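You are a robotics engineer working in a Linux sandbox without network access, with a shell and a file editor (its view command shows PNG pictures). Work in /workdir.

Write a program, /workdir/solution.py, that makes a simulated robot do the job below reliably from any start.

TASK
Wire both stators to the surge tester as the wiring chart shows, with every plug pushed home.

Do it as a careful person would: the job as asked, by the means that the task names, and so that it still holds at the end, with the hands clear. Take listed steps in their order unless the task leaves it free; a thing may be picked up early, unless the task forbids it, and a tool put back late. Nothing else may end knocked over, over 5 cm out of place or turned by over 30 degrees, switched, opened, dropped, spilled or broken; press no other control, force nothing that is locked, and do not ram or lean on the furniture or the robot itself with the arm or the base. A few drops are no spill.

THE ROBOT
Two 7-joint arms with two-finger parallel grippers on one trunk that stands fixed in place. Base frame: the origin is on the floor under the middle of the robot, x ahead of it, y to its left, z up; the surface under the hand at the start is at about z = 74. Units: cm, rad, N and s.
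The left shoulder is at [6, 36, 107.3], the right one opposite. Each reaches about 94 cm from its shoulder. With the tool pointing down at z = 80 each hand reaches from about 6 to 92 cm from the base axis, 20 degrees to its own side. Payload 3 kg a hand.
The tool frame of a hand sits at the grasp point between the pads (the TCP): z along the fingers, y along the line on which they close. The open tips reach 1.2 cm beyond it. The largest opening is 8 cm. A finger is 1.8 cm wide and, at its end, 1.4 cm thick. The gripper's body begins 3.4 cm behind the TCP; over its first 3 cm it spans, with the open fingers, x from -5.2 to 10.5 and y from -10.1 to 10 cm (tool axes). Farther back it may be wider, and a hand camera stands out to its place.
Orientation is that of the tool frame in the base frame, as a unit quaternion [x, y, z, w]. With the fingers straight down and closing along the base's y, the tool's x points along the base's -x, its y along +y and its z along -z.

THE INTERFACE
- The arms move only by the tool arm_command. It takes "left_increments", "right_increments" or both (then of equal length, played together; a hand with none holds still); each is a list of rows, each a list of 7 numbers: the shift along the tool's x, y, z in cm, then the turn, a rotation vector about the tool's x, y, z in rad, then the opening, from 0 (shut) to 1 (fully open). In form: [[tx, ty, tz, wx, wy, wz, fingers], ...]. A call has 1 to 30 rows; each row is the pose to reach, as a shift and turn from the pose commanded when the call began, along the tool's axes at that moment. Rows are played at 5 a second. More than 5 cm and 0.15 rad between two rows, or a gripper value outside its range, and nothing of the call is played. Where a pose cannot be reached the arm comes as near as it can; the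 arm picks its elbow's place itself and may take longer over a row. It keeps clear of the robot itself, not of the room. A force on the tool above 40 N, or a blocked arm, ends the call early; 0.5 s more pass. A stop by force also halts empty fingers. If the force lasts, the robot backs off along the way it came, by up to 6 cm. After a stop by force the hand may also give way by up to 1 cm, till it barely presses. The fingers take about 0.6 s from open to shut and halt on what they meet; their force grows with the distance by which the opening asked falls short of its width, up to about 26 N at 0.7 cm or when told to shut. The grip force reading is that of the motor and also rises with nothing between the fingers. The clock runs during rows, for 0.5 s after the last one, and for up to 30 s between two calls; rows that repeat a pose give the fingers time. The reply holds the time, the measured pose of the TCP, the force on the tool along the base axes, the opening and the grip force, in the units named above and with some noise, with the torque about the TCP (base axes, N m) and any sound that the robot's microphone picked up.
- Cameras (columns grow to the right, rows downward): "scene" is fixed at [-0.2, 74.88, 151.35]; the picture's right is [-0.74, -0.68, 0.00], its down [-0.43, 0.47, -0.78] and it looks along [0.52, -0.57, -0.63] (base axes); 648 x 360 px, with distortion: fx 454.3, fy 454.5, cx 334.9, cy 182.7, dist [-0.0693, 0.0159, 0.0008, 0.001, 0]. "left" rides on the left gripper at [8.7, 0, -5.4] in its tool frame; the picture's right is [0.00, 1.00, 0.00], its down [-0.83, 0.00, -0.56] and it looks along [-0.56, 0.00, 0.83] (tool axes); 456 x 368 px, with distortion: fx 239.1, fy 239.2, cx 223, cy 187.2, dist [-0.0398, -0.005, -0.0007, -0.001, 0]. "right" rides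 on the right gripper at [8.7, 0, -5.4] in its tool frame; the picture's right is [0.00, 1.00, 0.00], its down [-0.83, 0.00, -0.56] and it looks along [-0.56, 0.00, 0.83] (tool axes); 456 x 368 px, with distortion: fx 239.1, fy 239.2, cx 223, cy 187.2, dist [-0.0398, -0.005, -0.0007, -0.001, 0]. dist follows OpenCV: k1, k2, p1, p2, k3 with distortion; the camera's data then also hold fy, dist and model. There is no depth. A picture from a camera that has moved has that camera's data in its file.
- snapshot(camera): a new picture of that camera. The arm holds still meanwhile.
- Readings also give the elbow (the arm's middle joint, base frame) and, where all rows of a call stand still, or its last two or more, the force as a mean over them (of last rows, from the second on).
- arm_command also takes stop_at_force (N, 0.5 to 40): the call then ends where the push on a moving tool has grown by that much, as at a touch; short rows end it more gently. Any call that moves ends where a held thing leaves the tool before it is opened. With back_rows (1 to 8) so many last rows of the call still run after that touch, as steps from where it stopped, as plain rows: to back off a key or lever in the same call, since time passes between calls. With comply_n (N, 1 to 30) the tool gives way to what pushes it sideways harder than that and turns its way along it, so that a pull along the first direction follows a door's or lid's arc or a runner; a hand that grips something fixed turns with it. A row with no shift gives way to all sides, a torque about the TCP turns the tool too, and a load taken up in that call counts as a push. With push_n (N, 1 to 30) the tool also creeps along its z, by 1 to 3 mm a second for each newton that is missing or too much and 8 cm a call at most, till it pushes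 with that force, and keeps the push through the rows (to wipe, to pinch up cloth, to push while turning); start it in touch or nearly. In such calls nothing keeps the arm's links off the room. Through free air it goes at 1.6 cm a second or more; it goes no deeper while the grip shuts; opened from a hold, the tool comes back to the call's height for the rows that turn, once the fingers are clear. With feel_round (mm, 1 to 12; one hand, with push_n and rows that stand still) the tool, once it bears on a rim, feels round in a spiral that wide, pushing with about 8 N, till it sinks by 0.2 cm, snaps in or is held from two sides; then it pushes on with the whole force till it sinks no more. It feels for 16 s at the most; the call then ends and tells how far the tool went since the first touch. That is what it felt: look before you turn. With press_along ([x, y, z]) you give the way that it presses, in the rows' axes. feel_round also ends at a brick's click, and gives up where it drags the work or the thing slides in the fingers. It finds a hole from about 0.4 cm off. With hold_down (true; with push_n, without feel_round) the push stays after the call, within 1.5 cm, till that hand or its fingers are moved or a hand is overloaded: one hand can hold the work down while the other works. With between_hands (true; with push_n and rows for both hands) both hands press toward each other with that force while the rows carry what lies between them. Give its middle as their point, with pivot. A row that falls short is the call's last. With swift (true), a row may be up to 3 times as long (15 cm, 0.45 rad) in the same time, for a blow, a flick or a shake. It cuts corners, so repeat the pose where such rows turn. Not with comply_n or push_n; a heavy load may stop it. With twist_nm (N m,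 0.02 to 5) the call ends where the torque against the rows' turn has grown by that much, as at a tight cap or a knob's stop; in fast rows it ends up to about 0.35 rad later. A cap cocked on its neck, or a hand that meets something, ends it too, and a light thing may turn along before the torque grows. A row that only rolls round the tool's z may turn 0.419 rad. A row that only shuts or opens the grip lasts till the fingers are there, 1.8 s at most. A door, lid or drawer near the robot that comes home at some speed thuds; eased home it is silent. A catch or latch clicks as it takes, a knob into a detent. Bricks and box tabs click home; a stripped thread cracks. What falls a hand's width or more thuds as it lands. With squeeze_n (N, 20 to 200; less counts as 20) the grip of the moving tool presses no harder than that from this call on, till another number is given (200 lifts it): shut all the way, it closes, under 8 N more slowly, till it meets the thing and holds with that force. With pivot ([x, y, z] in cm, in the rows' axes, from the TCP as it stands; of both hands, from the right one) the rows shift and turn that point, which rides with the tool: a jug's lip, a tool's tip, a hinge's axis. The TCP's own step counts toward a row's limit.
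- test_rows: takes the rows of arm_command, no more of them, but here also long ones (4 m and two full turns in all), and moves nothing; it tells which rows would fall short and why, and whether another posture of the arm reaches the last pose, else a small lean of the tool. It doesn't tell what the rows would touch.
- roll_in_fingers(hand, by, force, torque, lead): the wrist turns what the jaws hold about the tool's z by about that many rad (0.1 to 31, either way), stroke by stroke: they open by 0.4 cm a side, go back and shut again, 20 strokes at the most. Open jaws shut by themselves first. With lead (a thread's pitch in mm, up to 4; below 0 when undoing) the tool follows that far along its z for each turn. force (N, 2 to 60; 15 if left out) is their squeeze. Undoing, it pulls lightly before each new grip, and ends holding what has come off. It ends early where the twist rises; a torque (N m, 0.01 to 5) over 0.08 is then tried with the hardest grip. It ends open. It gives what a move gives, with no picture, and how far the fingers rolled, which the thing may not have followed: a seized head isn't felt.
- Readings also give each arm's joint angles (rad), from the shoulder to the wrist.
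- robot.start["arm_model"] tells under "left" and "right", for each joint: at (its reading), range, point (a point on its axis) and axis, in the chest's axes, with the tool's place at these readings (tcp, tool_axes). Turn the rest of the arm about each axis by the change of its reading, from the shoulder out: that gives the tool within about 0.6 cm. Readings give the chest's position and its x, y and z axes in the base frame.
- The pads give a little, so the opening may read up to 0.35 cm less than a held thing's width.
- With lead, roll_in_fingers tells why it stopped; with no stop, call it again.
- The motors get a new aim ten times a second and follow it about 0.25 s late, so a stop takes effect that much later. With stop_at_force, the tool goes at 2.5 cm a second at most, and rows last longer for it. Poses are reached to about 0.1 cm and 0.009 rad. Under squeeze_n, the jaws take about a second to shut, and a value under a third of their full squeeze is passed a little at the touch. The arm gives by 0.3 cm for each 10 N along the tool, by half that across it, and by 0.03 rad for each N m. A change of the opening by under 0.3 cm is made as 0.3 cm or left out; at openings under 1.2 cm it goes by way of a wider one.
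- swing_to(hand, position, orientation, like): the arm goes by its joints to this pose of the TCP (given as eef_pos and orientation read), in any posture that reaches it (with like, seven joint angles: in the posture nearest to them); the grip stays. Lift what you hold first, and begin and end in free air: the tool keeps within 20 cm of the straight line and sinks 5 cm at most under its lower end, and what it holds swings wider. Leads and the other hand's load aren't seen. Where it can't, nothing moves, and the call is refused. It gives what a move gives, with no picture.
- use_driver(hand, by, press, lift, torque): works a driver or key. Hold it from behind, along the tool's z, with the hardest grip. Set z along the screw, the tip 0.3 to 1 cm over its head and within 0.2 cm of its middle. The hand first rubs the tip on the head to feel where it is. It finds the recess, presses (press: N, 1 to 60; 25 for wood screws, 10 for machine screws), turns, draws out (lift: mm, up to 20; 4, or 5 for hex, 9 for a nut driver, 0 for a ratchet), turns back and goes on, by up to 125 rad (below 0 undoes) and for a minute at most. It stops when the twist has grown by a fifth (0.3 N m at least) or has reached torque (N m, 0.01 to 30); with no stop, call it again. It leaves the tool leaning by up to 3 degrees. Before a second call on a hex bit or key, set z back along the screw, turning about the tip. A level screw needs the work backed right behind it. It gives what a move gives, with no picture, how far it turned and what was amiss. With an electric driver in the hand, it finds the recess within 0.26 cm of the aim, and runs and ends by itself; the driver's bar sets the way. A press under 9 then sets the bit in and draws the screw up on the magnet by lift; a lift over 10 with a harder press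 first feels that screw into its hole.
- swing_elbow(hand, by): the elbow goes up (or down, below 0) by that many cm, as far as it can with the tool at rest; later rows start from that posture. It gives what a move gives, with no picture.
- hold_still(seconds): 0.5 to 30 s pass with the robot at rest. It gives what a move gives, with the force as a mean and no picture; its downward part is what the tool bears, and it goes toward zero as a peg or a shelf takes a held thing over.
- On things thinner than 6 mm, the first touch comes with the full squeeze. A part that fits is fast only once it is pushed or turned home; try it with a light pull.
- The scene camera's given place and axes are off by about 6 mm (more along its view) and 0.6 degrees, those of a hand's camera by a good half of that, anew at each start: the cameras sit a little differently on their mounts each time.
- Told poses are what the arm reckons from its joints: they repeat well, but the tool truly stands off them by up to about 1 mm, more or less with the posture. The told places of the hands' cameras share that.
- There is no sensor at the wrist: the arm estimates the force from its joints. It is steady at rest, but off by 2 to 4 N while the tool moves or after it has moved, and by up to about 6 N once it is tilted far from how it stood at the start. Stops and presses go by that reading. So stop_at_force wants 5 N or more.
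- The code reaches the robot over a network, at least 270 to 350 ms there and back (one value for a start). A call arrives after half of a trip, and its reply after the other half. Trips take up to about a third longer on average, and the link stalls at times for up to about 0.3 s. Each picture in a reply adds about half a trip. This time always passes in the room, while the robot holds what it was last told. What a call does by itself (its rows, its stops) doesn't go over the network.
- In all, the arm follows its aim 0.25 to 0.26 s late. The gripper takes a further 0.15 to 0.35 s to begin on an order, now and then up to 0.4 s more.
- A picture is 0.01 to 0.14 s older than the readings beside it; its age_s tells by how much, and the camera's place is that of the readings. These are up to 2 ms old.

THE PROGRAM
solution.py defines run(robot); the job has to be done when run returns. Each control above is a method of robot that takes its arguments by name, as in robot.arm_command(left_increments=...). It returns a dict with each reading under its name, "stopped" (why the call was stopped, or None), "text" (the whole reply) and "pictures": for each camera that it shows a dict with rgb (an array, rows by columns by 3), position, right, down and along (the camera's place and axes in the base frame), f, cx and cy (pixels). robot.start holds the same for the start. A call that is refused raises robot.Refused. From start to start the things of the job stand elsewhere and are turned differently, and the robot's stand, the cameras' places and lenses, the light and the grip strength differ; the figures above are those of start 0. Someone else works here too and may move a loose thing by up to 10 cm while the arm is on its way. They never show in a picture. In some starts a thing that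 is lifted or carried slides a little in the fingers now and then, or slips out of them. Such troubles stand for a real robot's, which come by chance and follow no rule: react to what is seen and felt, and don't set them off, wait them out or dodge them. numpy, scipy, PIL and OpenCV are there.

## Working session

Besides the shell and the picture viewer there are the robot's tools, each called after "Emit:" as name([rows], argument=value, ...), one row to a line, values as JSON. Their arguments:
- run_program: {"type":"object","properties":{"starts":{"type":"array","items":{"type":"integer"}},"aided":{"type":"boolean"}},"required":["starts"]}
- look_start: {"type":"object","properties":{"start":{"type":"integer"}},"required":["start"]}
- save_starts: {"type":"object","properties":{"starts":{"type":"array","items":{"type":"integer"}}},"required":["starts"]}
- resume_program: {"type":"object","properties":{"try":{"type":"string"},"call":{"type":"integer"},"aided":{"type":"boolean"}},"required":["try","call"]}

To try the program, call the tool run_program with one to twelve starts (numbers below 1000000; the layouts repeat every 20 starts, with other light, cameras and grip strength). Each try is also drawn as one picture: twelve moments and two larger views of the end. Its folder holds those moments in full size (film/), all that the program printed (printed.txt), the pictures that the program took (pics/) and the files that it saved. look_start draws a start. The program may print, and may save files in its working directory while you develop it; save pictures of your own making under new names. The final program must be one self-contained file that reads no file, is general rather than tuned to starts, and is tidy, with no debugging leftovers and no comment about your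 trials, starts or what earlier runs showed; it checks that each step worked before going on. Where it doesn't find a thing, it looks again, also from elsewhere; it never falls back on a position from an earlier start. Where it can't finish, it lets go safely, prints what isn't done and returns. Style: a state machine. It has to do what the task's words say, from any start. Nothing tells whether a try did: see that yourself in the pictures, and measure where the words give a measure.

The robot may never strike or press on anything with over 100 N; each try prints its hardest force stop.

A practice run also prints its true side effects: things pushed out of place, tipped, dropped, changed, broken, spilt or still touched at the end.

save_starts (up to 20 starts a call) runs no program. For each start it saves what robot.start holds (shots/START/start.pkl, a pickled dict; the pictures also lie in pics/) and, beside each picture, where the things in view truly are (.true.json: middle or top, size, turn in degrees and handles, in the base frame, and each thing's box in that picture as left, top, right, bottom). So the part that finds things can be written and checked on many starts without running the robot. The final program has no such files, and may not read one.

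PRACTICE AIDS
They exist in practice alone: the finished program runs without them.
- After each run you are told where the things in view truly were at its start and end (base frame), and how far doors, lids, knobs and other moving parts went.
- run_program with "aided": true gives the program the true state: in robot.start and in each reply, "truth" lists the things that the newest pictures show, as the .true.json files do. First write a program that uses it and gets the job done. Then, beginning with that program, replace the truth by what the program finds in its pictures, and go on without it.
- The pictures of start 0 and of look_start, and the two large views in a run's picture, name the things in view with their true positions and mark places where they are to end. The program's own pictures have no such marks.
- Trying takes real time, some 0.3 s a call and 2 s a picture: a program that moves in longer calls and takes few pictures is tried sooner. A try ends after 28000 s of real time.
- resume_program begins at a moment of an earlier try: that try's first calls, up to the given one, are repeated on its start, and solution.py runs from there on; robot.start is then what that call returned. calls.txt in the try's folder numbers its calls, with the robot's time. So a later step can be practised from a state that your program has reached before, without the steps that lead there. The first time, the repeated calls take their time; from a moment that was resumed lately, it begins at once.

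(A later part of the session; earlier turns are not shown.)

```bash
cd /workdir; cat dev/parts/30_sockets.py dev/parts/35_chart.py dev/parts/50_grasps.py
```

```text
# ---------------------------------------------------------------- sockets

RING_TINT = {"dark": (-1, -1, -1), "red": (1, -1, 0), "yellow": (0.5, 0.5, -1), "blue": (-1, 0, 1), "green": (-1, 1, 0)}


def socket_places(row, pose):
    """The eight sockets of a row whose pose is x, y, z and yaw."""
    return pose[:3] + ALONG_ROW[row][:, None] * heading(pose[3] + np.pi / 2)


def ring_tint(row, index):
    return "dark" if row == "tester" else COLOURS[index % 4]


def ring_match(image, row, tint, step):
    """How much a view from above looks like a socket's ring around each of its points, from -1 to 1."""
    inner, outer = RING_RADII[row]
    radius = np.linalg.norm(level_grid(np.zeros(3), 1.3, 1.3, step), axis=-1)
    soft = max(step, 0.12)
    ring = np.clip((outer - radius) / soft + 0.5, 0, 1) * np.clip((radius - inner) / soft + 0.5, 0, 1)
    weight = ((radius < 1.3) & (radius > 0.3)).astype(np.float32)
    ring = ((ring - (ring * weight).sum() / weight.sum()) * weight).astype(np.float32)
    value = image @ np.float32(RING_TINT[tint])
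    total = cv2.filter2D(value, -1, weight)
    spread = cv2.filter2D(value * value, -1, weight) - total * total / weight.sum()
    return cv2.filter2D(value, -1, ring) / np.sqrt((np.maximum(spread, 0) + 9 * weight.sum()) * (ring * ring).sum())


def search_row(view, row):
    """The best fitting pose of a row of sockets anywhere in a picture, and how well it fits."""
    step = 0.15
    z = TABLE_Z + ROW_HEIGHT[row]
    grid = level_grid(view.at_height(view.centre, z), 30, 36, step)
    image = view.sample(grid)
    match = {tint: cv2.dilate(ring_match(image, row, tint, step), np.ones((3, 3))) * view.sees(grid, 8)
             for tint in {ring_tint(row, k) for k in range(8)}}
    best = (-1.0, None)
    for yaw in np.radians(np.arange(-45, 45.1, 0.75)):
        score = 0
        for k, offset in enumerate(socket_places(row, np.array([0, 0, 0, yaw]))):
            shift = np.float32([[1, 0, -round(offset[1] / step)], [0, 1, -round(offset[0] / step)]])
            score = score + cv2.warpAffine(match[ring_tint(row, k)], shift, grid.shape[1::-1], flags=cv2.INTER_NEAREST)
        peak = np.unravel_index(np.argmax(score), score.shape)
        if score[peak] / 8 > best[0]:
            best = (score[peak] / 8, np.r_[grid[peak], yaw])
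    return best[1], best[0]


def find_rings(view, row, pose, reach, least=0.78):
    """The pixels of those rings of a row that show within reach of their expected places, by socket index."""
    step, found = 0.06, {}
    for k, place in enumerate(socket_places(row, pose)):
        if not view.sees(level_grid(place, 1.3, 1.3, 1.3)).all():
            continue
        grid = level_grid(place, reach + 1.4, reach + 1.4, step)
        match = ring_match(view.sample(grid), row, ring_tint(row, k), step)
        near = np.linalg.norm(grid - place, axis=-1) <= reach
        i, j = np.unravel_index(np.argmax(np.where(near, match, -1)), match.shape)
        if match[i, j] >= max(least, match[i - 1:i + 2, j - 1:j + 2].max()):
            shift = [0.5 * (a - c) / (a - 2 * b + c) for a, b, c in (match[i - 1:i + 2, j], match[i, j - 1:j + 2])]
            found[k] = view.project(grid[i, j] + step * np.r_[shift, 0])
    return found


def calibrate(sightings, rows):
    """A camera's mount error and the rows' poses from (view, row, rings) sightings, with the misfit in pixels."""
    def unpack(values):
        return values[:6], {row: values[6 + 4 * k:10 + 4 * k] for k, row in enumerate(SOCKETS)}

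    def misfit(values):
        mount_error, poses = unpack(values)
        errors = [mount_error[:3] / 0.3 * 0.2, mount_error[3:] / 0.006 * 0.2,
                  [(poses[row][2] - TABLE_Z - ROW_HEIGHT[row]) / 0.2 * 0.2 for row in SOCKETS]]
        for view, row, rings in sightings:
            view.correct(mount_error)
            errors += [view.project(socket_places(row, poses[row])[k]) - pixel for k, pixel in rings.items()]
        return np.concatenate(errors)

    fit = least_squares(misfit, np.concatenate([np.zeros(6)] + [rows[row] for row in SOCKETS]), loss="soft_l1", f_scale=0.4)
    return *unpack(fit.x), np.sqrt(np.mean(misfit(fit.x) ** 2))


def white_level(view, pose):
    """The colour of the tester's light grey deck."""
    places = socket_places("tester", pose) - 2.4 * heading(pose[3])
    return np.median(view.sample(np.array([level_grid(place, 0.6, 1.5, 0.3).reshape(-1, 3) for place in places])), (0, 1))


# ---------------------------------------------------------------- chart

CHART_SIZE, CHART_LEAN = (42.0, 30.0), np.radians(30)
CHART_LINES = 2.0 + 2.96 * np.arange(7, -1, -1)
# The strokes of the letters, in cm from a letter's middle.
LETTERS = {"A": [[(-0.95, -1.1), (0, 1.1), (0.95, -1.1)], [(-0.6, -0.4), (0.6, -0.4)]],
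           "B": [[(-0.75, 0), (0.4, 0), (0.7, 0.5), (0.4, 1), (-0.75, 1), (-0.75, -1), (0.5, -1), (0.8, -0.5), (0.4, 0)]],
           "U": [[(-0.8, 1.1), (-0.8, -0.5), (-0.4, -1), (0.4, -1), (0.8, -0.5), (0.8, 1.1)]],
           "V": [[(-0.9, 1.1), (0, -1.1), (0.9, 1.1)]],
           "W": [[(-1.4, 1.1), (-0.75, -1.1), (0, 1), (0.75, -1.1), (1.4, 1.1)]],
           "E": [[(0.8, 1), (-0.7, 1), (-0.7, -1), (0.8, -1)], [(-0.7, 0), (0.7, 0)]]}


def on_chart(pose, u, v):
    """Points of the chart, u to the right of its middle and v up from its foot. Its pose is x, y and yaw."""
    x, y, yaw = np.moveaxis(np.asarray(pose, float), -1, 0)[..., None]
    back = v * np.sin(CHART_LEAN)
    return np.stack(np.broadcast_arrays(x + u * np.sin(yaw) + back * np.cos(yaw), y - u * np.cos(yaw) + back * np.sin(yaw),
                                        TABLE_Z + v * np.cos(CHART_LEAN)), -1)


def chart_marks(fine):
    """Places on the chart, with 1 where it is printed in colour and -1 where it is white."""
    marks = [(u, v, 1) for v in CHART_LINES for u in (-4.2, -0.4, 3.4)]
    marks += [(u, v, -1) for v in CHART_LINES[::2] for u in (-13, 11.5)]
    marks += [(u, v, -1) for v in (-1.5, 26) for u in (-4, -0.4, 3)] + [(u, 13, -1) for u in (-16, 16)]
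    if fine:
        marks += [(u, v, 1) for v in CHART_LINES for u in (-10.5, -8, 6.5, 8.9)]
        marks += [(u, v + dv, -1) for v in CHART_LINES for u, dv in ((-11.4, 0), (9.8, 0), (-5.1, 1), (4.4, 1), (-8, 1), (7, -1))]
    return np.array(marks).T


def find_chart(view, white):
    """The chart's pose, and how well it fits the picture, from 0 to 1."""
    coloured = np.max([colour_share(view.rgb, white, colour) for colour in COLOURS], axis=0)

    def scores(poses, blur, fine):
        u, v, sign = chart_marks(fine)
        values = view.sample(on_chart(poses, u, v), cv2.GaussianBlur(coloured, (0, 0), blur))
        return values[:, sign > 0].mean(1) - values[:, sign < 0].mean(1)

    def around(pose, steps, counts):
        return pose + np.stack(np.meshgrid(*[np.arange(-n, n + 1) for n in counts]), -1).reshape(-1, 3) * steps

    poses = around(np.array([80, 20, 0]), [2.5, 2.5, 0.15], (12, 22, 4))
    best = (-1.0, None)
    for pose in poses[np.argsort(scores(poses, 3, False))[-5:]]:
        for size, blur, count in ((0.8, 1.5, 6), (0.3, 1, 4), (0.1, 0.7, 4)):
            trials = around(pose, size * np.array([1, 0.6, 0.04]), (count,) * 3)
            fits = scores(trials, blur, True)
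            pose = trials[np.argmax(fits)]
        best = max(best, (fits.max(), pose), key=lambda pair: pair[0])
    return best[1], best[0]


def letter_fits(patch, letter, step):
    """The best match of a letter anywhere in a patch of the chart."""
    drawn = np.zeros((int(2.9 / step), int(3.5 / step if letter == "W" else 2.7 / step)), np.float32)
    for stroke in LETTERS[letter]:
        pixels = np.array(stroke) * [1, -1] / step + (np.array(drawn.shape[::-1]) - 1) / 2
        cv2.polylines(drawn, [np.round(pixels).astype(np.int32)], False, 1, int(0.4 / step))
    return cv2.matchTemplate(-patch, cv2.GaussianBlur(drawn, (0, 0), 0.15 / step), cv2.TM_CCOEFF_NORMED).max()


def read_chart(view, white, pose):
    """The chart's lines as (tester socket, fixture socket, colour), or None if they make no whole wiring."""
    step, wiring = 0.05, []

    def patch(left, right, v, half):
        u, v = np.meshgrid(np.arange(left, right, step), v + np.arange(half, -half, -step))
        return view.sample(on_chart(pose, u.ravel(), v.ravel()).reshape(u.shape + (3,)))

    for k, v in enumerate(CHART_LINES):
        colour = max(COLOURS, key=lambda name: colour_share(patch(-4.5, 3.8, v, 1), white, name).mean())
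        name = "".join(max(letters, key=lambda letter: letter_fits(patch(*span, v, 1.8).mean(2), letter, step))
                       for letters, span in (("AB", (10.5, 14.5)), ("UVWE", (13.9, 18.4))))
        wiring.append((k, SOCKETS["fixture"].index(name), colour))
    return wiring if len({fixture for _, fixture, _ in wiring}) == 8 else None


# ---------------------------------------------------------------- room for the hands

def box_points(low, high, spacing=1.6):
    """Points on the faces of a box."""
    ticks = [np.linspace(a, b, int(np.ceil((b - a) / spacing)) + 1) for a, b in zip(low, high)]
    points = np.stack(np.meshgrid(*ticks), -1).reshape(-1, 3)
    return points[np.any(np.isclose(points, low) | np.isclose(points, high), axis=1)]


# The hand behind its fingertips, in the tool's axes: knuckles, body, the box on its back, the camera and the wrist.
HAND_POINTS = np.vstack([box_points((-1.1, -4, -3.6), (1.1, 4, -2)), box_points((-2.2, -10.2, -6), (2.2, 10.2, -3.6)),
                         box_points((-3.2, -10.2, -10.5), (3.2, 10.2, -6), 3), box_points((-5.2, -2.1, -8.2), (-2.9, 2.1, -4.2)),
                         box_points((7.5, -1.3, -8), (11, 1.3, -4.5)), box_points((-5, -5, -25), (5, 5, -10.5), 5)])


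def finger_points(opening):
    return np.vstack([box_points((-0.9, y, -2), (0.9, y + 1.4, 1.2)) for y in (opening / 2, -opening / 2 - 1.4)])


class Obstacles:
    """The tester, the fixture with its stators, the plugs in their sockets and the chart, as boxes."""

    SHAPES = {"tester": [((-4, -16, -5), (7.1, 16, 0)), ((7.1, -16, -5), (18.5, 16, 7))],
              "fixture": [((-3.2, -16.5, -6), (2, 16.5, 0)), ((-14.2, -13.2, -6), (-3.2, 13.2, 2.6)),
                          ((-15, -15.5, -6), (2, 15.5, -4.4))]}

    def __init__(self, rows, chart, filled):
        self.boxes = [(rows[row][:3], turn(rows[row][3] * UP), *corners) for row in rows for corners in self.SHAPES[row]]
        self.boxes += [(socket_places(row, rows[row])[k], np.eye(3), (-0.7, -0.7, 0), (0.7, 0.7, 4.5)) for row, k in filled]
        foot, facing = np.r_[chart[:2], TABLE_Z], turn(chart[2] * UP)
        width, height = CHART_SIZE
        self.boxes += [(foot, facing @ turn([0, CHART_LEAN, 0]), (0, -width / 2, 0), (15, width / 2, height))]

    def clearance(self, points):
        """Each point's distance from the nearest box, below 0 inside."""
        gaps = []
        for origin, axes, low, high in self.boxes:
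            local = (points - origin) @ axes
            beyond = np.maximum(low - local, local - high)
            gaps.append(np.linalg.norm(np.maximum(beyond, 0), axis=-1) + np.minimum(beyond.max(-1), 0))
        return np.min(gaps, axis=0)

    def hides(self, point, view):
        return self.clearance(np.linspace(point, view.position, 60)).min() < -0.3


def spare_reach(hand, position, axes):
    """How much farther the arm could stretch with the tool in this pose."""
    flange = position - 20.7 * axes[:, 2] - (6, 36 * SIDE[hand], 107.3)
    along = flange @ axes[:, 2]
    return 71.5 - np.hypot(np.linalg.norm(flange - along * axes[:, 2]) - 8.8, along)


def within_wrist_range(hand, position, yaw):
    bearing = np.degrees(np.arctan2(position[1] - 36 * SIDE[hand], position[0] - 6))
    counted = np.degrees(split_yaw(hand, pointing(yaw))[0])
    return -105 < -SIDE[hand] * (counted - bearing) < 195


class Grasp:
    """A way to take a lying lead, so far back from the middle of a plug's body."""

    def __init__(self, hand, plug, back, pose, opening, cost):
        self.hand, self.plug, self.back, self.pose, self.opening, self.cost = hand, plug, back, pose, opening, cost


def plan_grasp(hand, view, white, colour, plug, obstacles):
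    """The best grasp on a lying plug or on the cord behind it, with the camera on the cord's side. None if there is none."""
    shares = {name: colour_share(view.rgb, white, name) for name in COLOURS}
    leads = np.maximum(np.max(list(shares.values()), axis=0) - 0.25, 0)
    places = [(back, plug.at([0, 0, -back]), plug.axis) for back in (0.3, -0.5, 0.9)]
    places += follow_cord(view, shares[colour], plug, 9)[3::2]
    turns = [(skew, lean, roll) for skew in (0, -12, 12, -24, 24) for lean in (0, -12, 15, -24, 30) for roll in (0, -9, 9)]
    trials = [(0.3 * abs(back - 0.3) ** 0.5 + 1.2 * (back > 2) + (skew / 25) ** 2 + (lean / 30) ** 2 + (roll / 8) ** 2,
               back, point, way, skew, lean, roll) for back, point, way in places for skew, lean, roll in turns]
    best = None
    for cost, back, point, way, skew, lean, roll in sorted(trials, key=lambda trial: trial[0]):
        if best and cost >= best.cost:
            break
        on_cord = back > 2
        yaw = np.degrees(np.arctan2(way[1], way[0])) + skew
        axes = pointing(yaw, lean) @ turn([np.radians(roll), 0, 0])
        opening = (1.3 if on_cord else 2.1) + abs(skew) / 35
        fingers = finger_points(opening) @ axes.T
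        level = axes[:, 2] * [1, 1, 0]
        position = np.r_[(point - 0.7 * level)[:2], TABLE_Z - fingers[:, 2].min() + (0.0 if on_cord else 0.15)]
        if (on_cord and roll) or not within_wrist_range(hand, position, yaw):
            continue
        if min(spare_reach(hand, position + lift * UP, axes) for lift in (0, 6)) < 0:
            continue
        body = position + HAND_POINTS @ axes.T
        room = min(obstacles.clearance(np.vstack([body, position + fingers])).min(), body[:, 2].min() - TABLE_Z - 1)
        if room < 0.2:
            continue
        along, across = np.meshgrid(np.linspace(-1.1, 1.1, 9), np.linspace(opening / 2 - 0.1, opening / 2 + 1.5, 8))
        crowding = max(view.sample(point + along[..., None] * heading(np.radians(yaw))
                                   + side * across[..., None] * heading(np.radians(yaw + 90)), leads).mean() for side in (1, -1))
        cost += 4 * max(1.5 - room, 0) + 35 * crowding
        if not best or cost < best.cost:
            best = Grasp(hand, plug, back, (position, axes), opening, cost)
    return best
```

```bash
cd /workdir; cat dev/parts/40_plugs.py; cat dev/lib.py dev/mont.py; cat /tmp/x1.py; ls runs | tail -20
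```

```text
# ---------------------------------------------------------------- plugs

BODY_LENGTH, BODY_WIDTH, CORNER, PIN_LENGTH = 2.88, 1.15, 0.3, 1.86
# Each colour's place in the plane of log(red / green) and log(yellow / blue), with white at the origin.
CHROMA = {"red": (0.85, 0.48), "yellow": (0.14, 1.05), "blue": (-0.38, -0.62), "green": (-0.42, 0.26)}


def colour_share(rgb, white, colour):
    """How much pixels are of a lead's colour: about 1 on the lead, and 0 on greys and on the other colours."""
    level = np.log(rgb * (white.mean() / white) + 4)
    a, b = level[..., 0] - level[..., 1], (level[..., 0] + level[..., 1]) / 2 - level[..., 2]
    size = np.hypot(*CHROMA[colour])
    ca, cb = np.array(CHROMA[colour]) / size
    along, across = a * ca + b * cb, np.abs(a * cb - b * ca)
    return np.clip((along - 2 * np.maximum(across - 0.05 - 0.15 * along, 0)) / size, 0, 1).astype(np.float32)


def body_corners():
    """Points round both ends of a plug's body. Its middle is the origin, and z runs toward the pin."""
    angles = np.radians(np.arange(4)[:, None] * 90 + np.linspace(0, 90, 7))
    middles = np.radians(np.arange(4)[:, None] * 90 + 45)
    reach = (BODY_WIDTH / 2 - CORNER) * np.sqrt(2)
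    ring = np.c_[(reach * np.cos(middles) + CORNER * np.cos(angles)).ravel(),
                 (reach * np.sin(middles) + CORNER * np.sin(angles)).ravel()]
    return np.vstack([np.c_[ring, np.full(len(ring), z)] for z in (-BODY_LENGTH / 2, BODY_LENGTH / 2)])


BODY_CORNERS = body_corners()


class Plug:
    """A plug's pose: the middle of its body, and its axes with z toward the pin."""

    def __init__(self, middle, axes, support=0.0):
        self.middle, self.axes, self.support = np.asarray(middle, float), axes, support

    def at(self, local):
        return self.middle + np.asarray(local, float) @ self.axes.T

    def moved(self, change):
        return Plug(self.at(change[:3]), self.axes @ turn(change[3:]))

    def seen_from(self, position, axes):
        return Plug((self.middle - position) @ axes, axes.T @ self.axes, self.support)

    def carried_by(self, position, axes):
        return Plug(position + axes @ self.middle, axes @ self.axes, self.support)

    @property
    def axis(self):
        return self.axes[:, 2]

    @property
    def tip(self):
        return self.at([0, 0, BODY_LENGTH / 2 + PIN_LENGTH])


def outline(view, plug, count=90):
    """Points of the body's outline in the plug's axes with their outward normals in the picture, but for pin and cord."""
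    pixels = view.project(plug.at(BODY_CORNERS))
    hull = cv2.convexHull(pixels.astype(np.float32), returnPoints=False).ravel()
    loop = np.r_[hull, hull[0]]
    sides = np.diff(pixels[loop], axis=0)
    run = np.r_[0, np.cumsum(np.linalg.norm(sides, axis=1))]
    stations = (np.arange(count) + 0.5) / count * run[-1]
    local = np.column_stack([np.interp(stations, run, BODY_CORNERS[loop, k]) for k in range(3)])
    normals = sides[np.searchsorted(run, stations) - 1] @ np.array([[0, -1], [1, 0]])
    normals /= np.linalg.norm(normals, axis=1)[:, None] + 1e-9
    points = view.project(plug.at(local))
    normals *= np.sign(((points - pixels.mean(0)) * normals).sum(1))[:, None]
    scale = view.focal[0] / np.linalg.norm(plug.middle - view.position)
    keep = view.sees(plug.at(local), 6)
    for ends, radius in (((-1.5, -3.5), 0.36), ((1.5, 3.3), 0.24)):
        stem = view.project(plug.at([[0, 0, z] for z in np.linspace(*ends, 12)]))
        keep &= np.linalg.norm((points + 1.5 * normals)[:, None] - stem, axis=2).min(1) > radius * scale + 1
    return local[keep], normals[keep]


def find_edges(view, share, points, normals, reach):
    """How far along each normal the plug's colour ends, and whether it plainly does so within reach (pixels)."""
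    offsets = np.arange(-reach - 3, reach + 3.1, 0.5)
    across = (points[:, None] + normals[:, None] * offsets[None, :, None]).astype(np.float32)
    shares = cv2.remap(share, across[..., 0], across[..., 1], cv2.INTER_LINEAR)
    rgb = cv2.remap(view.rgb, across[..., 0], across[..., 1], cv2.INTER_LINEAR)
    inner = np.arange(6, len(offsets) - 6)
    drop = sum(shares[:, inner - k] - shares[:, inner + k] for k in (1, 2, 3, 4)) / 4
    best = np.argmax(drop - 0.1 * np.abs(offsets[inner]) / reach, axis=1)
    rows = np.arange(len(points))
    window = rgb[rows[:, None], inner[best][:, None] + np.arange(-6, 7)]
    inside, outside = window[:, :3].mean(1), window[:, -3:].mean(1)
    contrast = inside - outside
    cover = ((window[:, 2:-2] - outside[:, None]) * contrast[:, None]).sum(2) / ((contrast ** 2).sum(1) + 1)[:, None]
    refined = np.clip(cover, -0.2, 1.2).sum(1) * 0.5 - 2.25
    return offsets[inner[best]] + refined, (drop[rows, best] > 0.25) & (np.abs(refined) < 1.5)


def fit_plug(views, shares, guess, spread, reaches=(8, 5, 3, 2, 2)):
    """Fit a plug's outline to pictures. spread is how far it may be from the guess, along and about its own axes."""
    change = np.zeros(6)
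    for reach in reaches:
        plug, marks, tried = guess.moved(change), [], 0
        for view, share in zip(views, shares):
            local, normals = outline(view, plug)
            if len(local) < 10:
                return Plug(guess.middle, guess.axes)
            points = view.project(plug.at(local))
            offsets, plain = find_edges(view, share, points, normals, reach)
            marks.append((view, local[plain], normals[plain], (points + normals * offsets[:, None])[plain]))
            tried += len(local)

        def misfit(trial):
            moved = guess.moved(trial)
            return np.concatenate([((view.project(moved.at(local)) - edges) * normals).sum(1)
                                   for view, local, normals, edges in marks])

        for _ in range(3):
            errors = misfit(change)
            slopes = np.column_stack([(misfit(change + 1e-4 * d) - errors) / 1e-4 for d in np.eye(6)])
            weights = 1 / (1 + (errors / (0.25 * reach)) ** 2) / 0.7 ** 2
            firmness = np.diag(1 / np.square(spread))
            change = change - np.linalg.solve(slopes.T @ (slopes * weights[:, None]) + firmness,
                                              slopes.T @ (errors * weights) + firmness @ change)
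    plug = guess.moved(change)
    plug.support = np.exp(-0.5 * (misfit(change) / 0.6) ** 2).sum() / tried
    return plug


def thick_spots(share, least, most=6):
    """The patches of a colour that are at least so many pixels in radius: middle, radius and lengthwise direction."""
    radius = cv2.distanceTransform((share > 0.45).astype(np.uint8), cv2.DIST_L2, 5)
    spots = []
    while radius.max() >= least and len(spots) < most:
        peak = np.unravel_index(np.argmax(radius), radius.shape)
        labels, _ = ndimage.label(radius > 0.7 * radius[peak])
        core = labels == labels[peak]
        pixels = np.argwhere(core)[:, ::-1]
        spread = pixels - pixels.mean(0)
        spots.append((pixels.mean(0), radius[peak], np.linalg.eigh(spread.T @ spread)[1][:, 1]))
        radius[cv2.distanceTransform((~core).astype(np.uint8), cv2.DIST_L2, 5) < 1.2 * radius[peak]] = 0
    return spots


def find_hanging(view, white, colour, near, within, axes=None):
    """The plug that hangs pin down within some distance of a place, or None. axes is how it is thought to be turned."""
    share, best = colour_share(view.rgb, white, colour), None
    scale = view.focal[0] / np.linalg.norm(near - view.position)
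    for pixel, radius, _ in thick_spots(share, 0.3 * scale):
        ray = view.ray(pixel)
        middle = view.position + ray * view.focal[0] * 0.62 / radius / (ray @ view.axes[:, 2])
        if axes is not None:
            middle = view.position + ray * (near[2] - view.position[2]) / ray[2]
        if np.linalg.norm(middle - near) > within + 3:
            continue
        for guess in [axes_along(-UP, heading(roll)) for roll in (0, np.pi / 4)] if axes is None else [axes]:
            plug = fit_plug([view], [share], Plug(middle, guess), [2, 2, 2, 0.2, 0.2, 0.4], (10, 8, 5, 3, 2, 2))
            if np.linalg.norm(plug.middle - near) < within and plug.support > (best.support if best else 0.5):
                best = plug
    return best


def locate(views, white, colour, sightings):
    """A hanging plug's pose from two views, given how each of them shows it alone."""
    across = [np.eye(3) - np.outer(*[unit(plug.middle - view.position)] * 2) for view, plug in zip(views, sightings)]
    middle = np.linalg.solve(sum(across), sum(a @ view.position for a, view in zip(across, views)))
    shares = [colour_share(view.rgb, white, colour) for view in views]
    axis = unit(sum(plug.axis for plug in sightings))
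    fits = [fit_plug(views, shares, Plug(middle, axes_along(axis, heading(roll))), [1, 1, 1, 0.3, 0.3, 0.4], (6, 4, 3, 2, 2))
            for roll in np.radians([0, 30, 60])]
    return max(fits, key=lambda fit: fit.support)


def cord_side(view, share, plug):
    """How much more of the lead's colour lies behind a plug's body than ahead of it."""
    along, across = np.meshgrid(np.r_[1.7:2.4:0.1, 3.6:4.4:0.2], np.linspace(-0.6, 0.6, 9))
    sideways = unit(np.cross(plug.axis, plug.middle - view.position))
    behind, ahead = (view.sample(plug.middle + sign * along[..., None] * plug.axis + across[..., None] * sideways, share)
                     for sign in (-1, 1))
    return behind.mean() - ahead.mean()


def find_lying(view, white, colour, centre, half):
    """The plugs of a colour that lie flat on the table within a square."""
    step, found = 0.1, []
    share = colour_share(view.rgb, white, colour)
    grid = level_grid([centre[0], centre[1], TABLE_Z + 0.6], half, half, step)
    for pixel, radius, lengthwise in thick_spots(view.sample(grid, share), 0.36 / step, 14):
        if radius * step > 0.95:
            continue
        plug = Plug(grid[0, 0] + step * np.r_[pixel[::-1], 0], axes_along(np.r_[lengthwise[::-1], 0], UP))
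        plug = fit_plug([view], [share], plug, [0.1, 1, 1, 0.4, 0.05, 0.1], (5, 3, 2, 2))
        if cord_side(view, share, plug) < 0:
            plug = plug.moved(np.array([0, 0, 0, np.pi, 0, 0]))
        plug = fit_plug([view], [share], plug, [0.1, 1, 1, 0.4, 0.05, 0.1], (3, 2, 2))
        if plug.support > 0.55 and all(np.linalg.norm(plug.middle - other.middle) > 1 for other in found):
            found.append(plug)
    return found


def unbroken(view, white, colour, plug, other):
    """How plainly the cord between two plugs shows at its faintest place: low where another lead lies over it."""
    step = 0.1
    grid = level_grid([*plug.middle[:2], TABLE_Z + 0.3], 24, 24, step)
    share = view.sample(grid, colour_share(view.rgb, white, colour))
    ends = [tuple(np.clip(np.round((end.middle - grid[0, 0])[:2] / step).astype(int), 0, len(grid) - 1)) for end in (plug, other)]
    for level in np.arange(0.6, 0.04, -0.05):
        labels, _ = ndimage.label(share > level, np.ones((3, 3)))
        if labels[ends[0]] == labels[ends[1]] > 0:
            return level
    return 0.0


def follow_cord(view, share, plug, length):
    """Places along the cord of a lying plug: distance from the body's middle, point and direction toward the plug."""
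    point, angle = plug.at([0, 0, -2.5]), np.arctan2(-plug.axis[1], -plug.axis[0])
    places = []
    for back in np.arange(3.0, length, 0.5):
        point[2] = max(TABLE_Z + 0.2, point[2] - 0.05)
        angles = angle + np.radians(np.arange(-24, 25, 4))
        ways = np.array([heading(a) for a in angles])
        shown = view.sample(point + ways[:, None] * np.linspace(0.5, 1.4, 7)[:, None], share).mean(1)
        if shown.max() < 0.2:
            break
        angle = np.average(angles, weights=np.maximum(shown - 0.7 * shown.max(), 0))
        point = point + 0.5 * heading(angle)
        places.append((back, point.copy(), -heading(angle)))
    return places
import glob,json,numpy as np
from PIL import Image, ImageDraw
src=''.join(open(f).read() for f in sorted(glob.glob('/workdir/dev/parts/*.py')))
exec(compile(src,'parts','exec'))
def pic(f):
    f=f[:-4] if f.endswith('.png') else f
    d=json.load(open(f+'.json')); d['rgb']=np.array(Image.open(f+'.png').convert('RGB')); return d
np.set_printoptions(precision=3,suppress=True,linewidth=160)
def draw_plug(v,plug,size=70,zoom=4):
    c=v.project(plug.middle); x0,y0=int(c[0]-size/2),int(c[1]-size/2)
    im=Image.fromarray(v.rgb.astype(np.uint8)).crop((x0,y0,x0+size,y0+size)).resize((size*zoom,)*2,Image.BICUBIC); d=ImageDraw.Draw(im)
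    loc,_=outline(v,plug)
    for p in list(v.project(plug.at(loc)))+[v.project(plug.tip)]:
        x,y=(p[0]-x0+.5)*zoom,(p[1]-y0+.5)*zoom; d.ellipse([x-1,y-1,x+1,y+1],fill=(0,255,255))
    return np.array(im)
def sheet(tiles,out,cols):
    h=max(t.shape[0] for t in tiles); w=max(t.shape[1] for t in tiles)
    o=np.zeros((h*((len(tiles)+cols-1)//cols),w*cols,3),np.uint8)
    for k,t in enumerate(tiles): o[k//cols*h:k//cols*h+t.shape[0],k%cols*w:k%cols*w+t.shape[1]]=t
    Image.fromarray(o).save(out)
ERR0={'left':np.array([-0.032,0.148,0.109,0.0004,0.001,0.003]),'right':np.array([0.051,-0.28,0.533,-0.004,0.002,0.006])}
import sys
from PIL import Image, ImageDraw
def mont(fs,out,cols=3,scale=1.0):
    ims=[Image.open(f).convert('RGB') for f in fs]
    ims=[i.resize((int(i.width*scale),int(i.height*scale)),Image.LANCZOS) for i in ims]
    w=max(i.width for i in ims);h=max(i.height for i in ims)
    rows=(len(ims)+cols-1)//cols
    im=Image.new('RGB',(w*cols,h*rows))
    for k,i in enumerate(ims):
        ImageDraw.Draw(i).text((3,3),fs[k].split('/')[-1],fill=(255,0,255))
        im.paste(i,((k%cols)*w,(k//cols)*h))
    im.save(out)
if __name__=='__main__':
    mont(sys.argv[4:],sys.argv[1],int(sys.argv[2]),float(sys.argv[3]))

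def push_home(self, hand, end):
    A = self.arms
    for miss, kw in [((0,0),dict(push_n=22,feel_round=4)), ((0.2,0),dict(push_n=22,feel_round=4)), ((-0.2,0.1),dict(push_n=22,feel_round=4)), ((0.1,-0.3),dict(push_n=22,feel_round=5)),
                     ((0,0),dict(push_n=22)), ((0.1,0),dict(push_n=22)), ((0,0.1),dict(push_n=22,comply_n=3)), ((-0.3,0),dict(push_n=26,feel_round=5))]:
        view = A.look(hand)
        self.held[hand] = self.measure_held(view, self.held[hand]) or self.held[hand]
        socket = self.sight_socket(view, end)
        self.aim(hand, socket + (*miss, 0.45))
        down = (-UP @ A.pose(hand)[1]).tolist(); t0 = SPY.t
        try:
            A.reading = A.robot.arm_command(**{hand + '_increments': [[0] * 7] * (3 if 'feel_round' in kw else 15)}, press_along=down, **kw)
        except Exception as e:
            log('refused', e); continue
        log('TRY', miss, kw, 'dt %.1f' % (SPY.t - t0), 'tip', self.tip(hand) - socket, 'F', A.force(hand), A.reading['stopped'], '|', ' '.join(l for l in A.reading['text'].split('\n') if not l.startswith(('left', 'right', 'chest', 't:')))[:300])
        A.look(hand); log('    truth', truth_near(self.tip(hand), 5))
        A.shift(hand, (socket[2] + 1.5 - self.tip(hand)[2]) * UP, 0.3)
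        A.move(**{hand: [plugging_pose(self.held[hand], socket + 1.3 * UP)]})
    return False
Job.push_home = push_home
005_start5
005_start6
005_start7
005_start8
005_start9
006_start0
007_start0
008_start0
009_start0
010_start0
011_start0
011_start3
011_start5
011_start9
012_start3
013_start0
013_start4
013_start5
013_start9
014_start4
```

```bash
cd /workdir; cat runs/014_start4/log.txt | cut -c1-330; sed -n 1,400p runs/013_start0/log.txt | grep -n -A22 "STATE plug_in" | cut -c1-220 | head -90
```

```text
100 0 STATE plug_in (0, 0, 'red')
102 193    pic c102_left
102 193    held left [ 0.01 -0.09  1.28] ax[-0.42  0.    0.91] s0.82 w 1.13 ('centre', array([55.46, 13.38, 84.34]), 'tilt 0', ([55.4, 13.5, 84.3], 2))
102 193    socket ('fixture', 0) [0.02 0.01 0.  ]
104 199    STOPPED stopped in row 3 (left hand): it sank and bears again, or is held from two sides; the commanded pose is now th
104 199    heard snap
stopped in row 3 (left hand): it s
104 199 TRY (0, 0) {'push_n': 22, 'feel_round': 4} dt 4.5 tip [ 0.12  0.06 -1.85] F [-0.5 -0.7  1.5] stopped in row 3 (left hand): it sank and bears again, or is held from two sides; the commanded pose is now the measured one | the left tool went since the first touch: [-0.06, 0.0, -1.26] heard: snap stopped in row 3 (left hand)
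105 199    pic c105_left
105 199     truth ([55.4, 13.5, 81.1], 1)
106 203    heard pop
106 203    shift [0.   0.   3.35] tip [0.14 0.1  1.44] F [-0.6 -1.2  0.9] ([55.4, 13.5, 84.4], 1)
108 204    pic c108_left
108 204    held left [ 0.03 -0.05  1.23] ax[-0.41  0.    0.91] s0.82 w 1.13 ('centre', array([55.49, 13.32, 84.33]), 'tilt 1', ([55.4, 13.4, 84.3], 1))
108 204    socket ('fixture', 0) [0.05 0.02 0.  ]
110 209    STOPPED stopped in row 3 (left hand): it sank and bears again, or is held from two sides; the commanded pose is now th
110 209 TRY (0.2, 0) {'push_n': 22, 'feel_round': 4} dt 3.5 tip [ 0.16 -0.02 -1.26] F [-2.4 -1.4  2.8] stopped in row 3 (left hand): it sank and bears again, or is held from two sides; the commanded pose is now the measured one | the left tool went since the first touch: [-0.14, 0.01, -1.13] stopped in row 3 (left hand): it sank
111 209    pic c111_left
111 209     truth ([55.5, 13.5, 81.7], 2)
112 213    shift [0.   0.   2.76] tip [ 0.23 -0.    1.47] F [-0.2 -0.7  0.8] ([55.5, 13.5, 84.4], 2)
114 214    pic c114_left
114 214    held left [ 0.03 -0.06  1.24] ax[-0.42  0.    0.91] s0.83 w 1.13 ('centre', array([55.51, 13.32, 84.21]), 'tilt 1', ([55.4, 13.4, 84.2], 3))
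114 214    socket ('fixture', 0) [0.06 0.02 0.  ]
116 233 TRY (-0.2, 0.1) {'push_n': 22, 'feel_round': 4} dt 17.6 tip [-0.05  0.1  -0.34] F [-0.7 -0.2  8.5] None | the left tool went since the first touch: [0.15, -0.03, -0.31]
117 233    pic c117_left
117 233     truth ([55.0, 13.6, 82.7], 19)
118 236    shift [0.   0.   1.84] tip [-0.12  0.13  1.13] F [-1.6 -0.6  0.7] ([54.9, 13.6, 84.2], 20)
120 238    pic c120_left
120 238    held left [-0.29 -0.06  1.1 ] ax[-0.69 -0.    0.73] s0.63 w 1.13 ('centre', array([55.12, 13.37, 84.3 ]), 'tilt 18', ([55.0, 13.5, 84.4], 19))
120 238    socket ('fixture', 0) [0.04 0.02 0.  ]
124 248    STOPPED stopped in row 3 (left hand): it sank and bears again, or is held from two sides; the commanded pose is now th
124 248    heard snap
stopped in row 3 (left hand): it s
124 248 TRY (0.1, -0.3) {'push_n': 22, 'feel_round': 5} dt 5.7 tip [ 0.07  0.02 -1.91] F [-0.7  0.   2.6] stopped in row 3 (left hand): it sank and bears again, or is held from two sides; the commanded pose is now the measured one | the left tool went since the first touch: [-0.12, 0.25, -1.8] heard: snap stopped in row 3 (left 
125 248    pic c125_left
125 248     truth ([55.4, 13.5, 81.1], 0)
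126 251    heard pop
126 251    shift [0.   0.   3.41] tip [ 0.11 -0.01  1.47] F [-1.5  1.1  0.8] ([55.5, 13.4, 84.5], 1)
128 252    pic c128_left
128 252    held left [-0.18 -0.02  1.18] ax[-0.58  0.01  0.81] s0.75 w 1.13 ('centre', array([55.77, 13.37, 84.21]), 'tilt 8', ([55.5, 13.5, 84.3], 2))
128 252    socket ('fixture', 0) [-0.    0.02  0.  ]
132 260 TRY (0, 0) {'push_n': 22} dt 3.8 tip [ 0.08  0.01 -0.22] F [-3.3  1.6 21.8] None | 
133 260    pic c133_left
133 260     truth ([55.3, 13.5, 82.8], 9)
134 263    shift [0.   0.   1.72] tip [ 0.03 -0.04  0.7 ] F [-1.5 -0.1  0.7] ([55.2, 13.5, 83.8], 9)
136 264    pic c136_left
136 264    held left [-0.33 -0.05  1.19] ax[-0.65  0.01  0.76] s0.51 w 1.13 ('centre', array([55.29, 13.39, 84.17]), 'tilt 5', ([55.2, 13.5, 84.4], 9))
136 264    socket ('fixture', 0) [-0.    0.01  0.  ]
140 272 TRY (0.1, 0) {'push_n': 22} dt 3.8 tip [ 0.26 -0.   -1.35] F [-4.3  4.5 23.2] None | 
141 272    pic c141_left
141 272     truth ([55.5, 13.4, 81.8], 4)
142 276    shift [0.   0.   2.85] tip [ 0.21 -0.08  0.7 ] F [-1.   0.4  0.9] ([55.5, 13.4, 83.8], 4)
144 277    pic c144_left
144 277    held left [-0.25 -0.04  1.08] ax[-0.69 -0.01  0.73] s0.67 w 1.13 ('centre', array([55.35, 13.39, 84.39]), 'tilt 4', ([55.3, 13.5, 84.4], 4))
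144 277    socket ('fixture', 0) [-0.  0.  0.]
146 282    heard snap
146 282 TRY (0, 0.1) {'push_n': 22, 'comply_n': 3} dt 3.9 tip [ 0.13  0.02 -1.88] F [-4.2 -0.6 20.8] None | heard: snap
147 282    pic c147_left
147 282     truth ([55.4, 13.5, 81.1], 1)
148 286    heard pop
148 286    shift [0.   0.   3.38] tip [0.12 0.16 0.62] F [-1.4  0.   1.3] ([55.5, 13.6, 83.6], 1)
150 288    pic c150_left
150 288    held left [-0.06 -0.01  1.15] ax[-0.55  0.01  0.84] s0.75 w 1.13 ('centre', array([55.7 , 13.32, 84.31]), 'tilt 10', ([55.3, 13.4, 84.3], 1))
150 288    socket ('fixture', 0) [0.   0.02 0.  ]
152 308 TRY (-0.3, 0) {'push_n': 26, 'feel_round': 5} dt 17.9 tip [-0.28 -0.64 -0.2 ] F [ 1.7  0.5 11.4] None | the left tool went since the first touch: [-0.01, -0.58, -0.07]
153 308    pic c153_left
153 308     truth ([54.7, 12.9, 82.8], 15)
154 310    shift [0.  0.  1.7] tip [-0.48 -0.67  1.08] F [-2.1  0.2  1.2] ([54.5, 12.8, 84.1], 15)
155 311 GIVEUP a plug would not go in
64:70 130 STATE plug_in (0, 0, 'red')
65-72 132    pic c072_left
66-72 132    held left [-0.4  -0.01  1.33] ax[-0.45 -0.01  0.89] s0.72 w 1.13 ('centre', array([58.91, 13.31, 82.88]), 'tilt 0', ([58.9, 13.3, 83.0], 0))
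67-72 132    socket ('tester', 0) [-0.   -0.03  0.  ]
68-74 136    STOPPED stopped in row 9 (left hand): the force on the tool changed by as much as was asked; the commanded pose now li
69-74 136    feel left [-0.  -0.  -2.2] True at [58.82 13.3  82.83] other [56.66 -9.69 93.08] F [-0.7  0.6 -2.4] [2.  3.3 3.1] tip [-0.    0.01 -0.74] ([59.1, 13.3, 81.2], 0)
70-75 140    heard snap
71-75 140    shift [-0.  -0.  -1.8] tip [ 0.01  0.03 -1.84] F [-4.6  2.7 12.9] ([59.1, 13.3, 80.1], 0)
72-75 140    feel left [-0.  -0.  -1.8] False at [58.81 13.32 81.73] other [56.63 -9.7  93.09] F [-4.6  2.7 12.9] [2.  3.4 3.1] tip [ 0.01  0.03 -1.84] ([59.1, 13.3, 80.1], 0)
73-76 142    grip left 2.4 -> 2.46 0.1 [58.8  13.33 81.72] F [-3.2  0.7 -1.2]
74-77 146    SHORT left [ 0.16  0.02 -0.61] 0 deg goal [ 48.8   37.33 105.72] [0.321, -0.552, -0.417, 2.796, -0.41, 0.414, -2.892] t: 145.8 left_eef_pos: [48.96, 37.35, 105.11] left_orientation: [0.973, 0.001, 0.232, 0.0
75-77 146 STATE take_stock (0, 0, 'red')
76:77 146 STATE plug_in (0, 0, 'red')
77-79 149    pic c079_right
78-79 149    held right [-0.04  0.02  0.93] ax[-0.41  0.01  0.91] s0.82 w 1.13 ('centre', array([51.06, 12.89, 84.36]), 'tilt 1', ([51.1, 12.8, 84.3], 2))
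79-79 149    socket ('fixture', 0) [-0.09 -0.    0.  ]
80-81 153    STOPPED stopped in row 10 (right hand): the force on the tool changed by as much as was asked; the commanded pose now 
81-81 153    feel right [-0.  -0.  -2.2] True at [50.7  12.9  83.45] other [ 48.99  37.34 105.08] F [1.5 1.5 0. ] [-2.9  0.   0.6] tip [ 0.06 -0.04 -0.78] ([51.1, 12.8, 82.1], 1)
82-82 157    STOPPED stopped in row 16 (right hand): the force on the tool changed by as much as was asked; the commanded pose now 
83-82 157    heard snap
84-stopped in row 16 (right hand): th
85-82 157    feel right [-0.  -0.  -1.8] True at [50.65 12.91 82.59] other [ 48.99  37.33 105.09] F [-0.2  0.6 -1. ] [-1.3  0.9 -0.3] tip [ 0.04 -0.03 -1.64] ([51.0, 12.9, 81.3], 1)
86-83 159    grip right 2.4 -> 2.46 0.0 [50.66 12.91 82.6 ] F [0.5 1.  3.5]
87-84 164 STATE choose_lead None
88-86 168    pic c086_left
89-87 168    pic c087_right
90-87 168    unbroken left blue 0.0
91-87 168    unbroken right yellow 0.05
92-87 168    unbroken right green 0.0
93-87 168 STATE pick_up (1, 4, 'red') right back 0.3 cost 0.0 [ 54.13 -24.21  75.35] z [ 0.  0. -1.]
94-89 174    pic c089_right
95-92 179    grip right 0 -> 1.13 25.9 [ 58.07 -24.24  75.33] F [2.1 1.  1.8]
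96-92 179 STATE hang_up (1, 4, 'red')
97-94 188 STATE take_hanging (1, 4, 'red')
98-96 190    pic c096_left
--
132:123 234 STATE plug_in (1, 4, 'red')
133-125 237    pic c125_left
134-125 237    held left [-0.22 -0.    0.89] ax[-0.43 -0.01  0.9 ] s0.68 w 1.13 ('centre', array([59.01,  9.61, 83.  ]), 'tilt 2', ([59.0, 9.6, 83.2], 2))
135-125 237    socket ('tester', 1) [-0.   -0.04  0.  ]
136-127 241    STOPPED stopped in row 9 (left hand): the force on the tool changed by as much as was asked; the commanded pose now li
137-127 241    feel left [-0.  -0.  -2.2] True at [58.88  9.53 82.53] other [ 56.83 -13.52  93.38] F [-3.1  1.8  3.1] [1.7 1.5 2.3] tip [ 0.    0.02 -0.57] ([59.1, 9.5, 81.4], 0)
138-128 245    heard snap
139-128 245    shift [-0.  -0.  -1.8] tip [ 0.01  0.02 -1.82] F [-6.2  2.  14.6] ([59.1, 9.5, 80.1], 0)
140-128 245    feel left [-0.  -0.  -1.8] False at [58.88  9.52 81.28] other [ 56.8  -13.51  93.4 ] F [-6.2  2.  14.6] [2.1 1.5 2.5] tip [ 0.01  0.02 -1.82] ([59.1, 9.5, 80.1], 0)
141-129 247    grip left 2.4 -> 2.34 0.1 [58.85  9.53 81.32] F [-2.7 -0.4  1.3]
142-130 251    SHORT left [ 0.06  0.1  -0.78] 1 deg goal [ 48.85  33.53 105.32] [0.155, -0.504, -0.119, 2.801, -0.147, 0.4, -2.983] t: 250.6 left_eef_pos: [48.91, 33.63, 104.54] left_orientation: [0.976, -0.001, 0.22, 0.
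143-130 251 STATE take_stock (1, 4, 'red')
144:130 251 STATE plug_in (1, 4, 'red')
145-132 253    pic c132_right
146-132 253    held right [-0.13 -0.05  1.05] ax[-0.37  0.01  0.93] s0.79 w 1.13 ('centre', array([51.12, -3.46, 84.37]), 'tilt 2', ([51.1, -3.5, 84.3], 3))
147-132 253    socket ('fixture', 4) [-0.01  0.02  0.  ]
148-134 257    STOPPED stopped in row 9 (right hand): the force on the tool changed by as much as was asked; the commanded pose now l
149-134 257    feel right [-0.  -0.  -2.2] True at [50.97 -3.54 83.67] other [ 48.92  33.61 104.54] F [ 2.8  2.  -0.3] [-1.2  1.5  0.6] tip [ 0.11 -0.01 -0.73] ([51.2, -3.6, 82.2], 2)
150-135 261    heard snap
151-135 261    shift [-0.  -0.  -1.8] tip [ 0.09  0.   -1.8 ] F [ 0.2 -1.7 18.4] ([51.2, -3.6, 81.1], 1)
152-135 261    feel right [-0.  -0.  -1.8] False at [50.93 -3.52 82.59] other [ 48.89  33.6  104.56] F [ 0.2 -1.7 18.4] [-1.3  0.9  0.2] tip [ 0.09  0.   -1.8 ] ([51.2, -3.6, 81.1], 1)
153-136 263    grip right 2.4 -> 2.46 0.0 [50.91 -3.52 82.59] F [1.9 2.5 3.8]
154-137 268    SHORT right [ 0.27 -0.01 -0.62] 0 deg goal [ 40.91 -27.52 106.59] [0.171, -0.787, 0.101, 2.918, -0.033, 0.628, -2.854] t: 267.6 left_eef_pos: [48.92, 33.61, 104.55] left_orientation: [0.976, -0.001, 0.22, 
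155-137 268 STATE choose_lead None
156-139 272    pic c139_left
157-140 272    pic c140_right
158-140 272    unbroken right yellow 0.05
159-140 272    unbroken right green 0.0
160-140 272 STATE pick_up (2, 1, 'yellow') left back 0.3 cost 1.1 [61.3  21.89 75.51] z [ 0.05 -0.2  -0.98]
161-142 277    pic c142_left
162-145 282    grip left 0 -> 1.09 26.0 [61.28 21.94 75.53] F [-1.4  0.4  1.1]
163-145 282 STATE hang_up (2, 1, 'yellow')
164-147 291 STATE take_hanging (2, 1, 'yellow')
165-149 292    pic c149_right
166-149 292    hanging [ 56.6    6.04 100.22] ax[-0.05  0.06 -1.  ] s0.92 ('centre', array([56.58,  6.06, 99.82]), ([56.4, 5.4, 99.7], 4))
--
207:186 352 STATE plug_in (2, 1, 'yellow')
208-188 355    pic c188_right
209-188 355    held right [-0.07 -0.    1.21] ax[-0.41  0.    0.91] s0.82 w 1.13 ('centre', array([58.92,  5.76, 83.27]), 'tilt 1', ([58.9, 5.7, 83.3], 2))
210-188 355    socket ('tester', 2) [-0.04  0.02  0.  ]
211-192 361    STOPPED stopped in row 9 (right hand): the force on the tool changed by as much as was asked; the commanded pose now l
212-192 361    feel right [-0.  -0.  -2.2] True at [58.66  5.71 82.93] other [56.69 28.76 93.69] F [1.5 1.2 3.9] [-2.4  0.  -0.7] tip [ 0.03 -0.04 -0.58] ([59.1, 5.7, 81.4], 1)
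213-193 365    heard snap
214-193 365    shift [-0.  -0.  -1.8] tip [ 0.02 -0.02 -1.91] F [ 0.4 -1.6 15.3] ([59.1, 5.7, 80.1], 1)
215-193 365    feel right [-0.  -0.  -1.8] False at [58.63  5.73 81.6 ] other [56.67 28.75 93.7 ] F [ 0.4 -1.6 15.3] [-2.   1.1 -1. ] tip [ 0.02 -0.02 -1.91] ([59.1, 5.7, 80.1], 1)
216-194 367    grip right 2.4 -> 2.42 0.2 [58.61  5.72 81.64] F [2.  1.2 4.4]
217-195 371    SHORT right [ 0.37  0.03 -0.42] 1 deg goal [ 48.61 -18.28 105.64] [-0.161, -0.45, 0.606, 2.655, 0.173, 0.482, -2.831] t: 370.9 left_eef_pos: [56.7, 28.76, 93.67] left_orientation: [0.975, 0.005, 0.22, 0.00
218-195 371 STATE take_stock (2, 1, 'yellow')
219:195 371 STATE plug_in (2, 1, 'yellow')
220-197 374    pic c197_left
221-197 374    held left [-0.09 -0.02  1.39] ax[-0.4  -0.02  0.92] s0.68 w 1.13 ('centre', array([51.  ,  9.09, 84.17]), 'tilt 2', ([50.9, 9.1, 84.2], 0))
222-197 374    socket ('fixture', 1) [ 0.01 -0.03  0.  ]
223-199 378    STOPPED stopped in row 11 (left hand): the force on the tool changed by as much as was asked; the commanded pose now l
224-199 378    feel left [-0.  -0.  -2.2] True at [50.66  9.08 83.35] other [ 48.95 -18.28 105.19] F [-2.2  0.7  1.1] [0.7 2.  1.7] tip [ 0.1   0.04 -1.17] ([51.1, 9.1, 81.7], 1)
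```

View /workdir/start0/pics/000_scene.png

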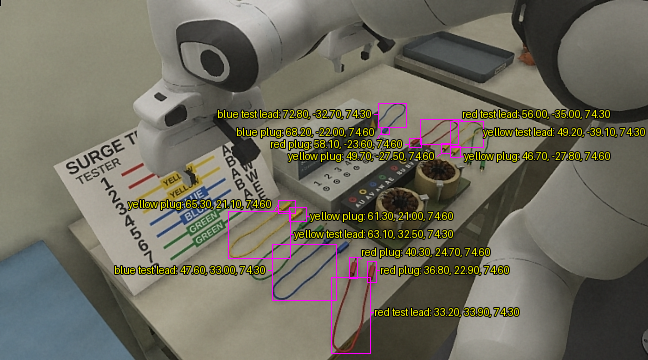

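```bash
cd /workdir; ls runs/014_start4/pics | grep png | head -30; python3 dev/mont.py /tmp/m.png 2 1.6 $(ls runs/014_start4/pics/*.png | sed -n '4p;5p;10p;15p')
```

```text
126_left.png
130_left.png
133_left.png
137_left.png
140_left.png
144_left.png
147_left.png
153_left.png
156_left.png
161_left.png
165_left.png
170_left.png
174_left.png
177_left.png
180_left.png
184_left.png
```

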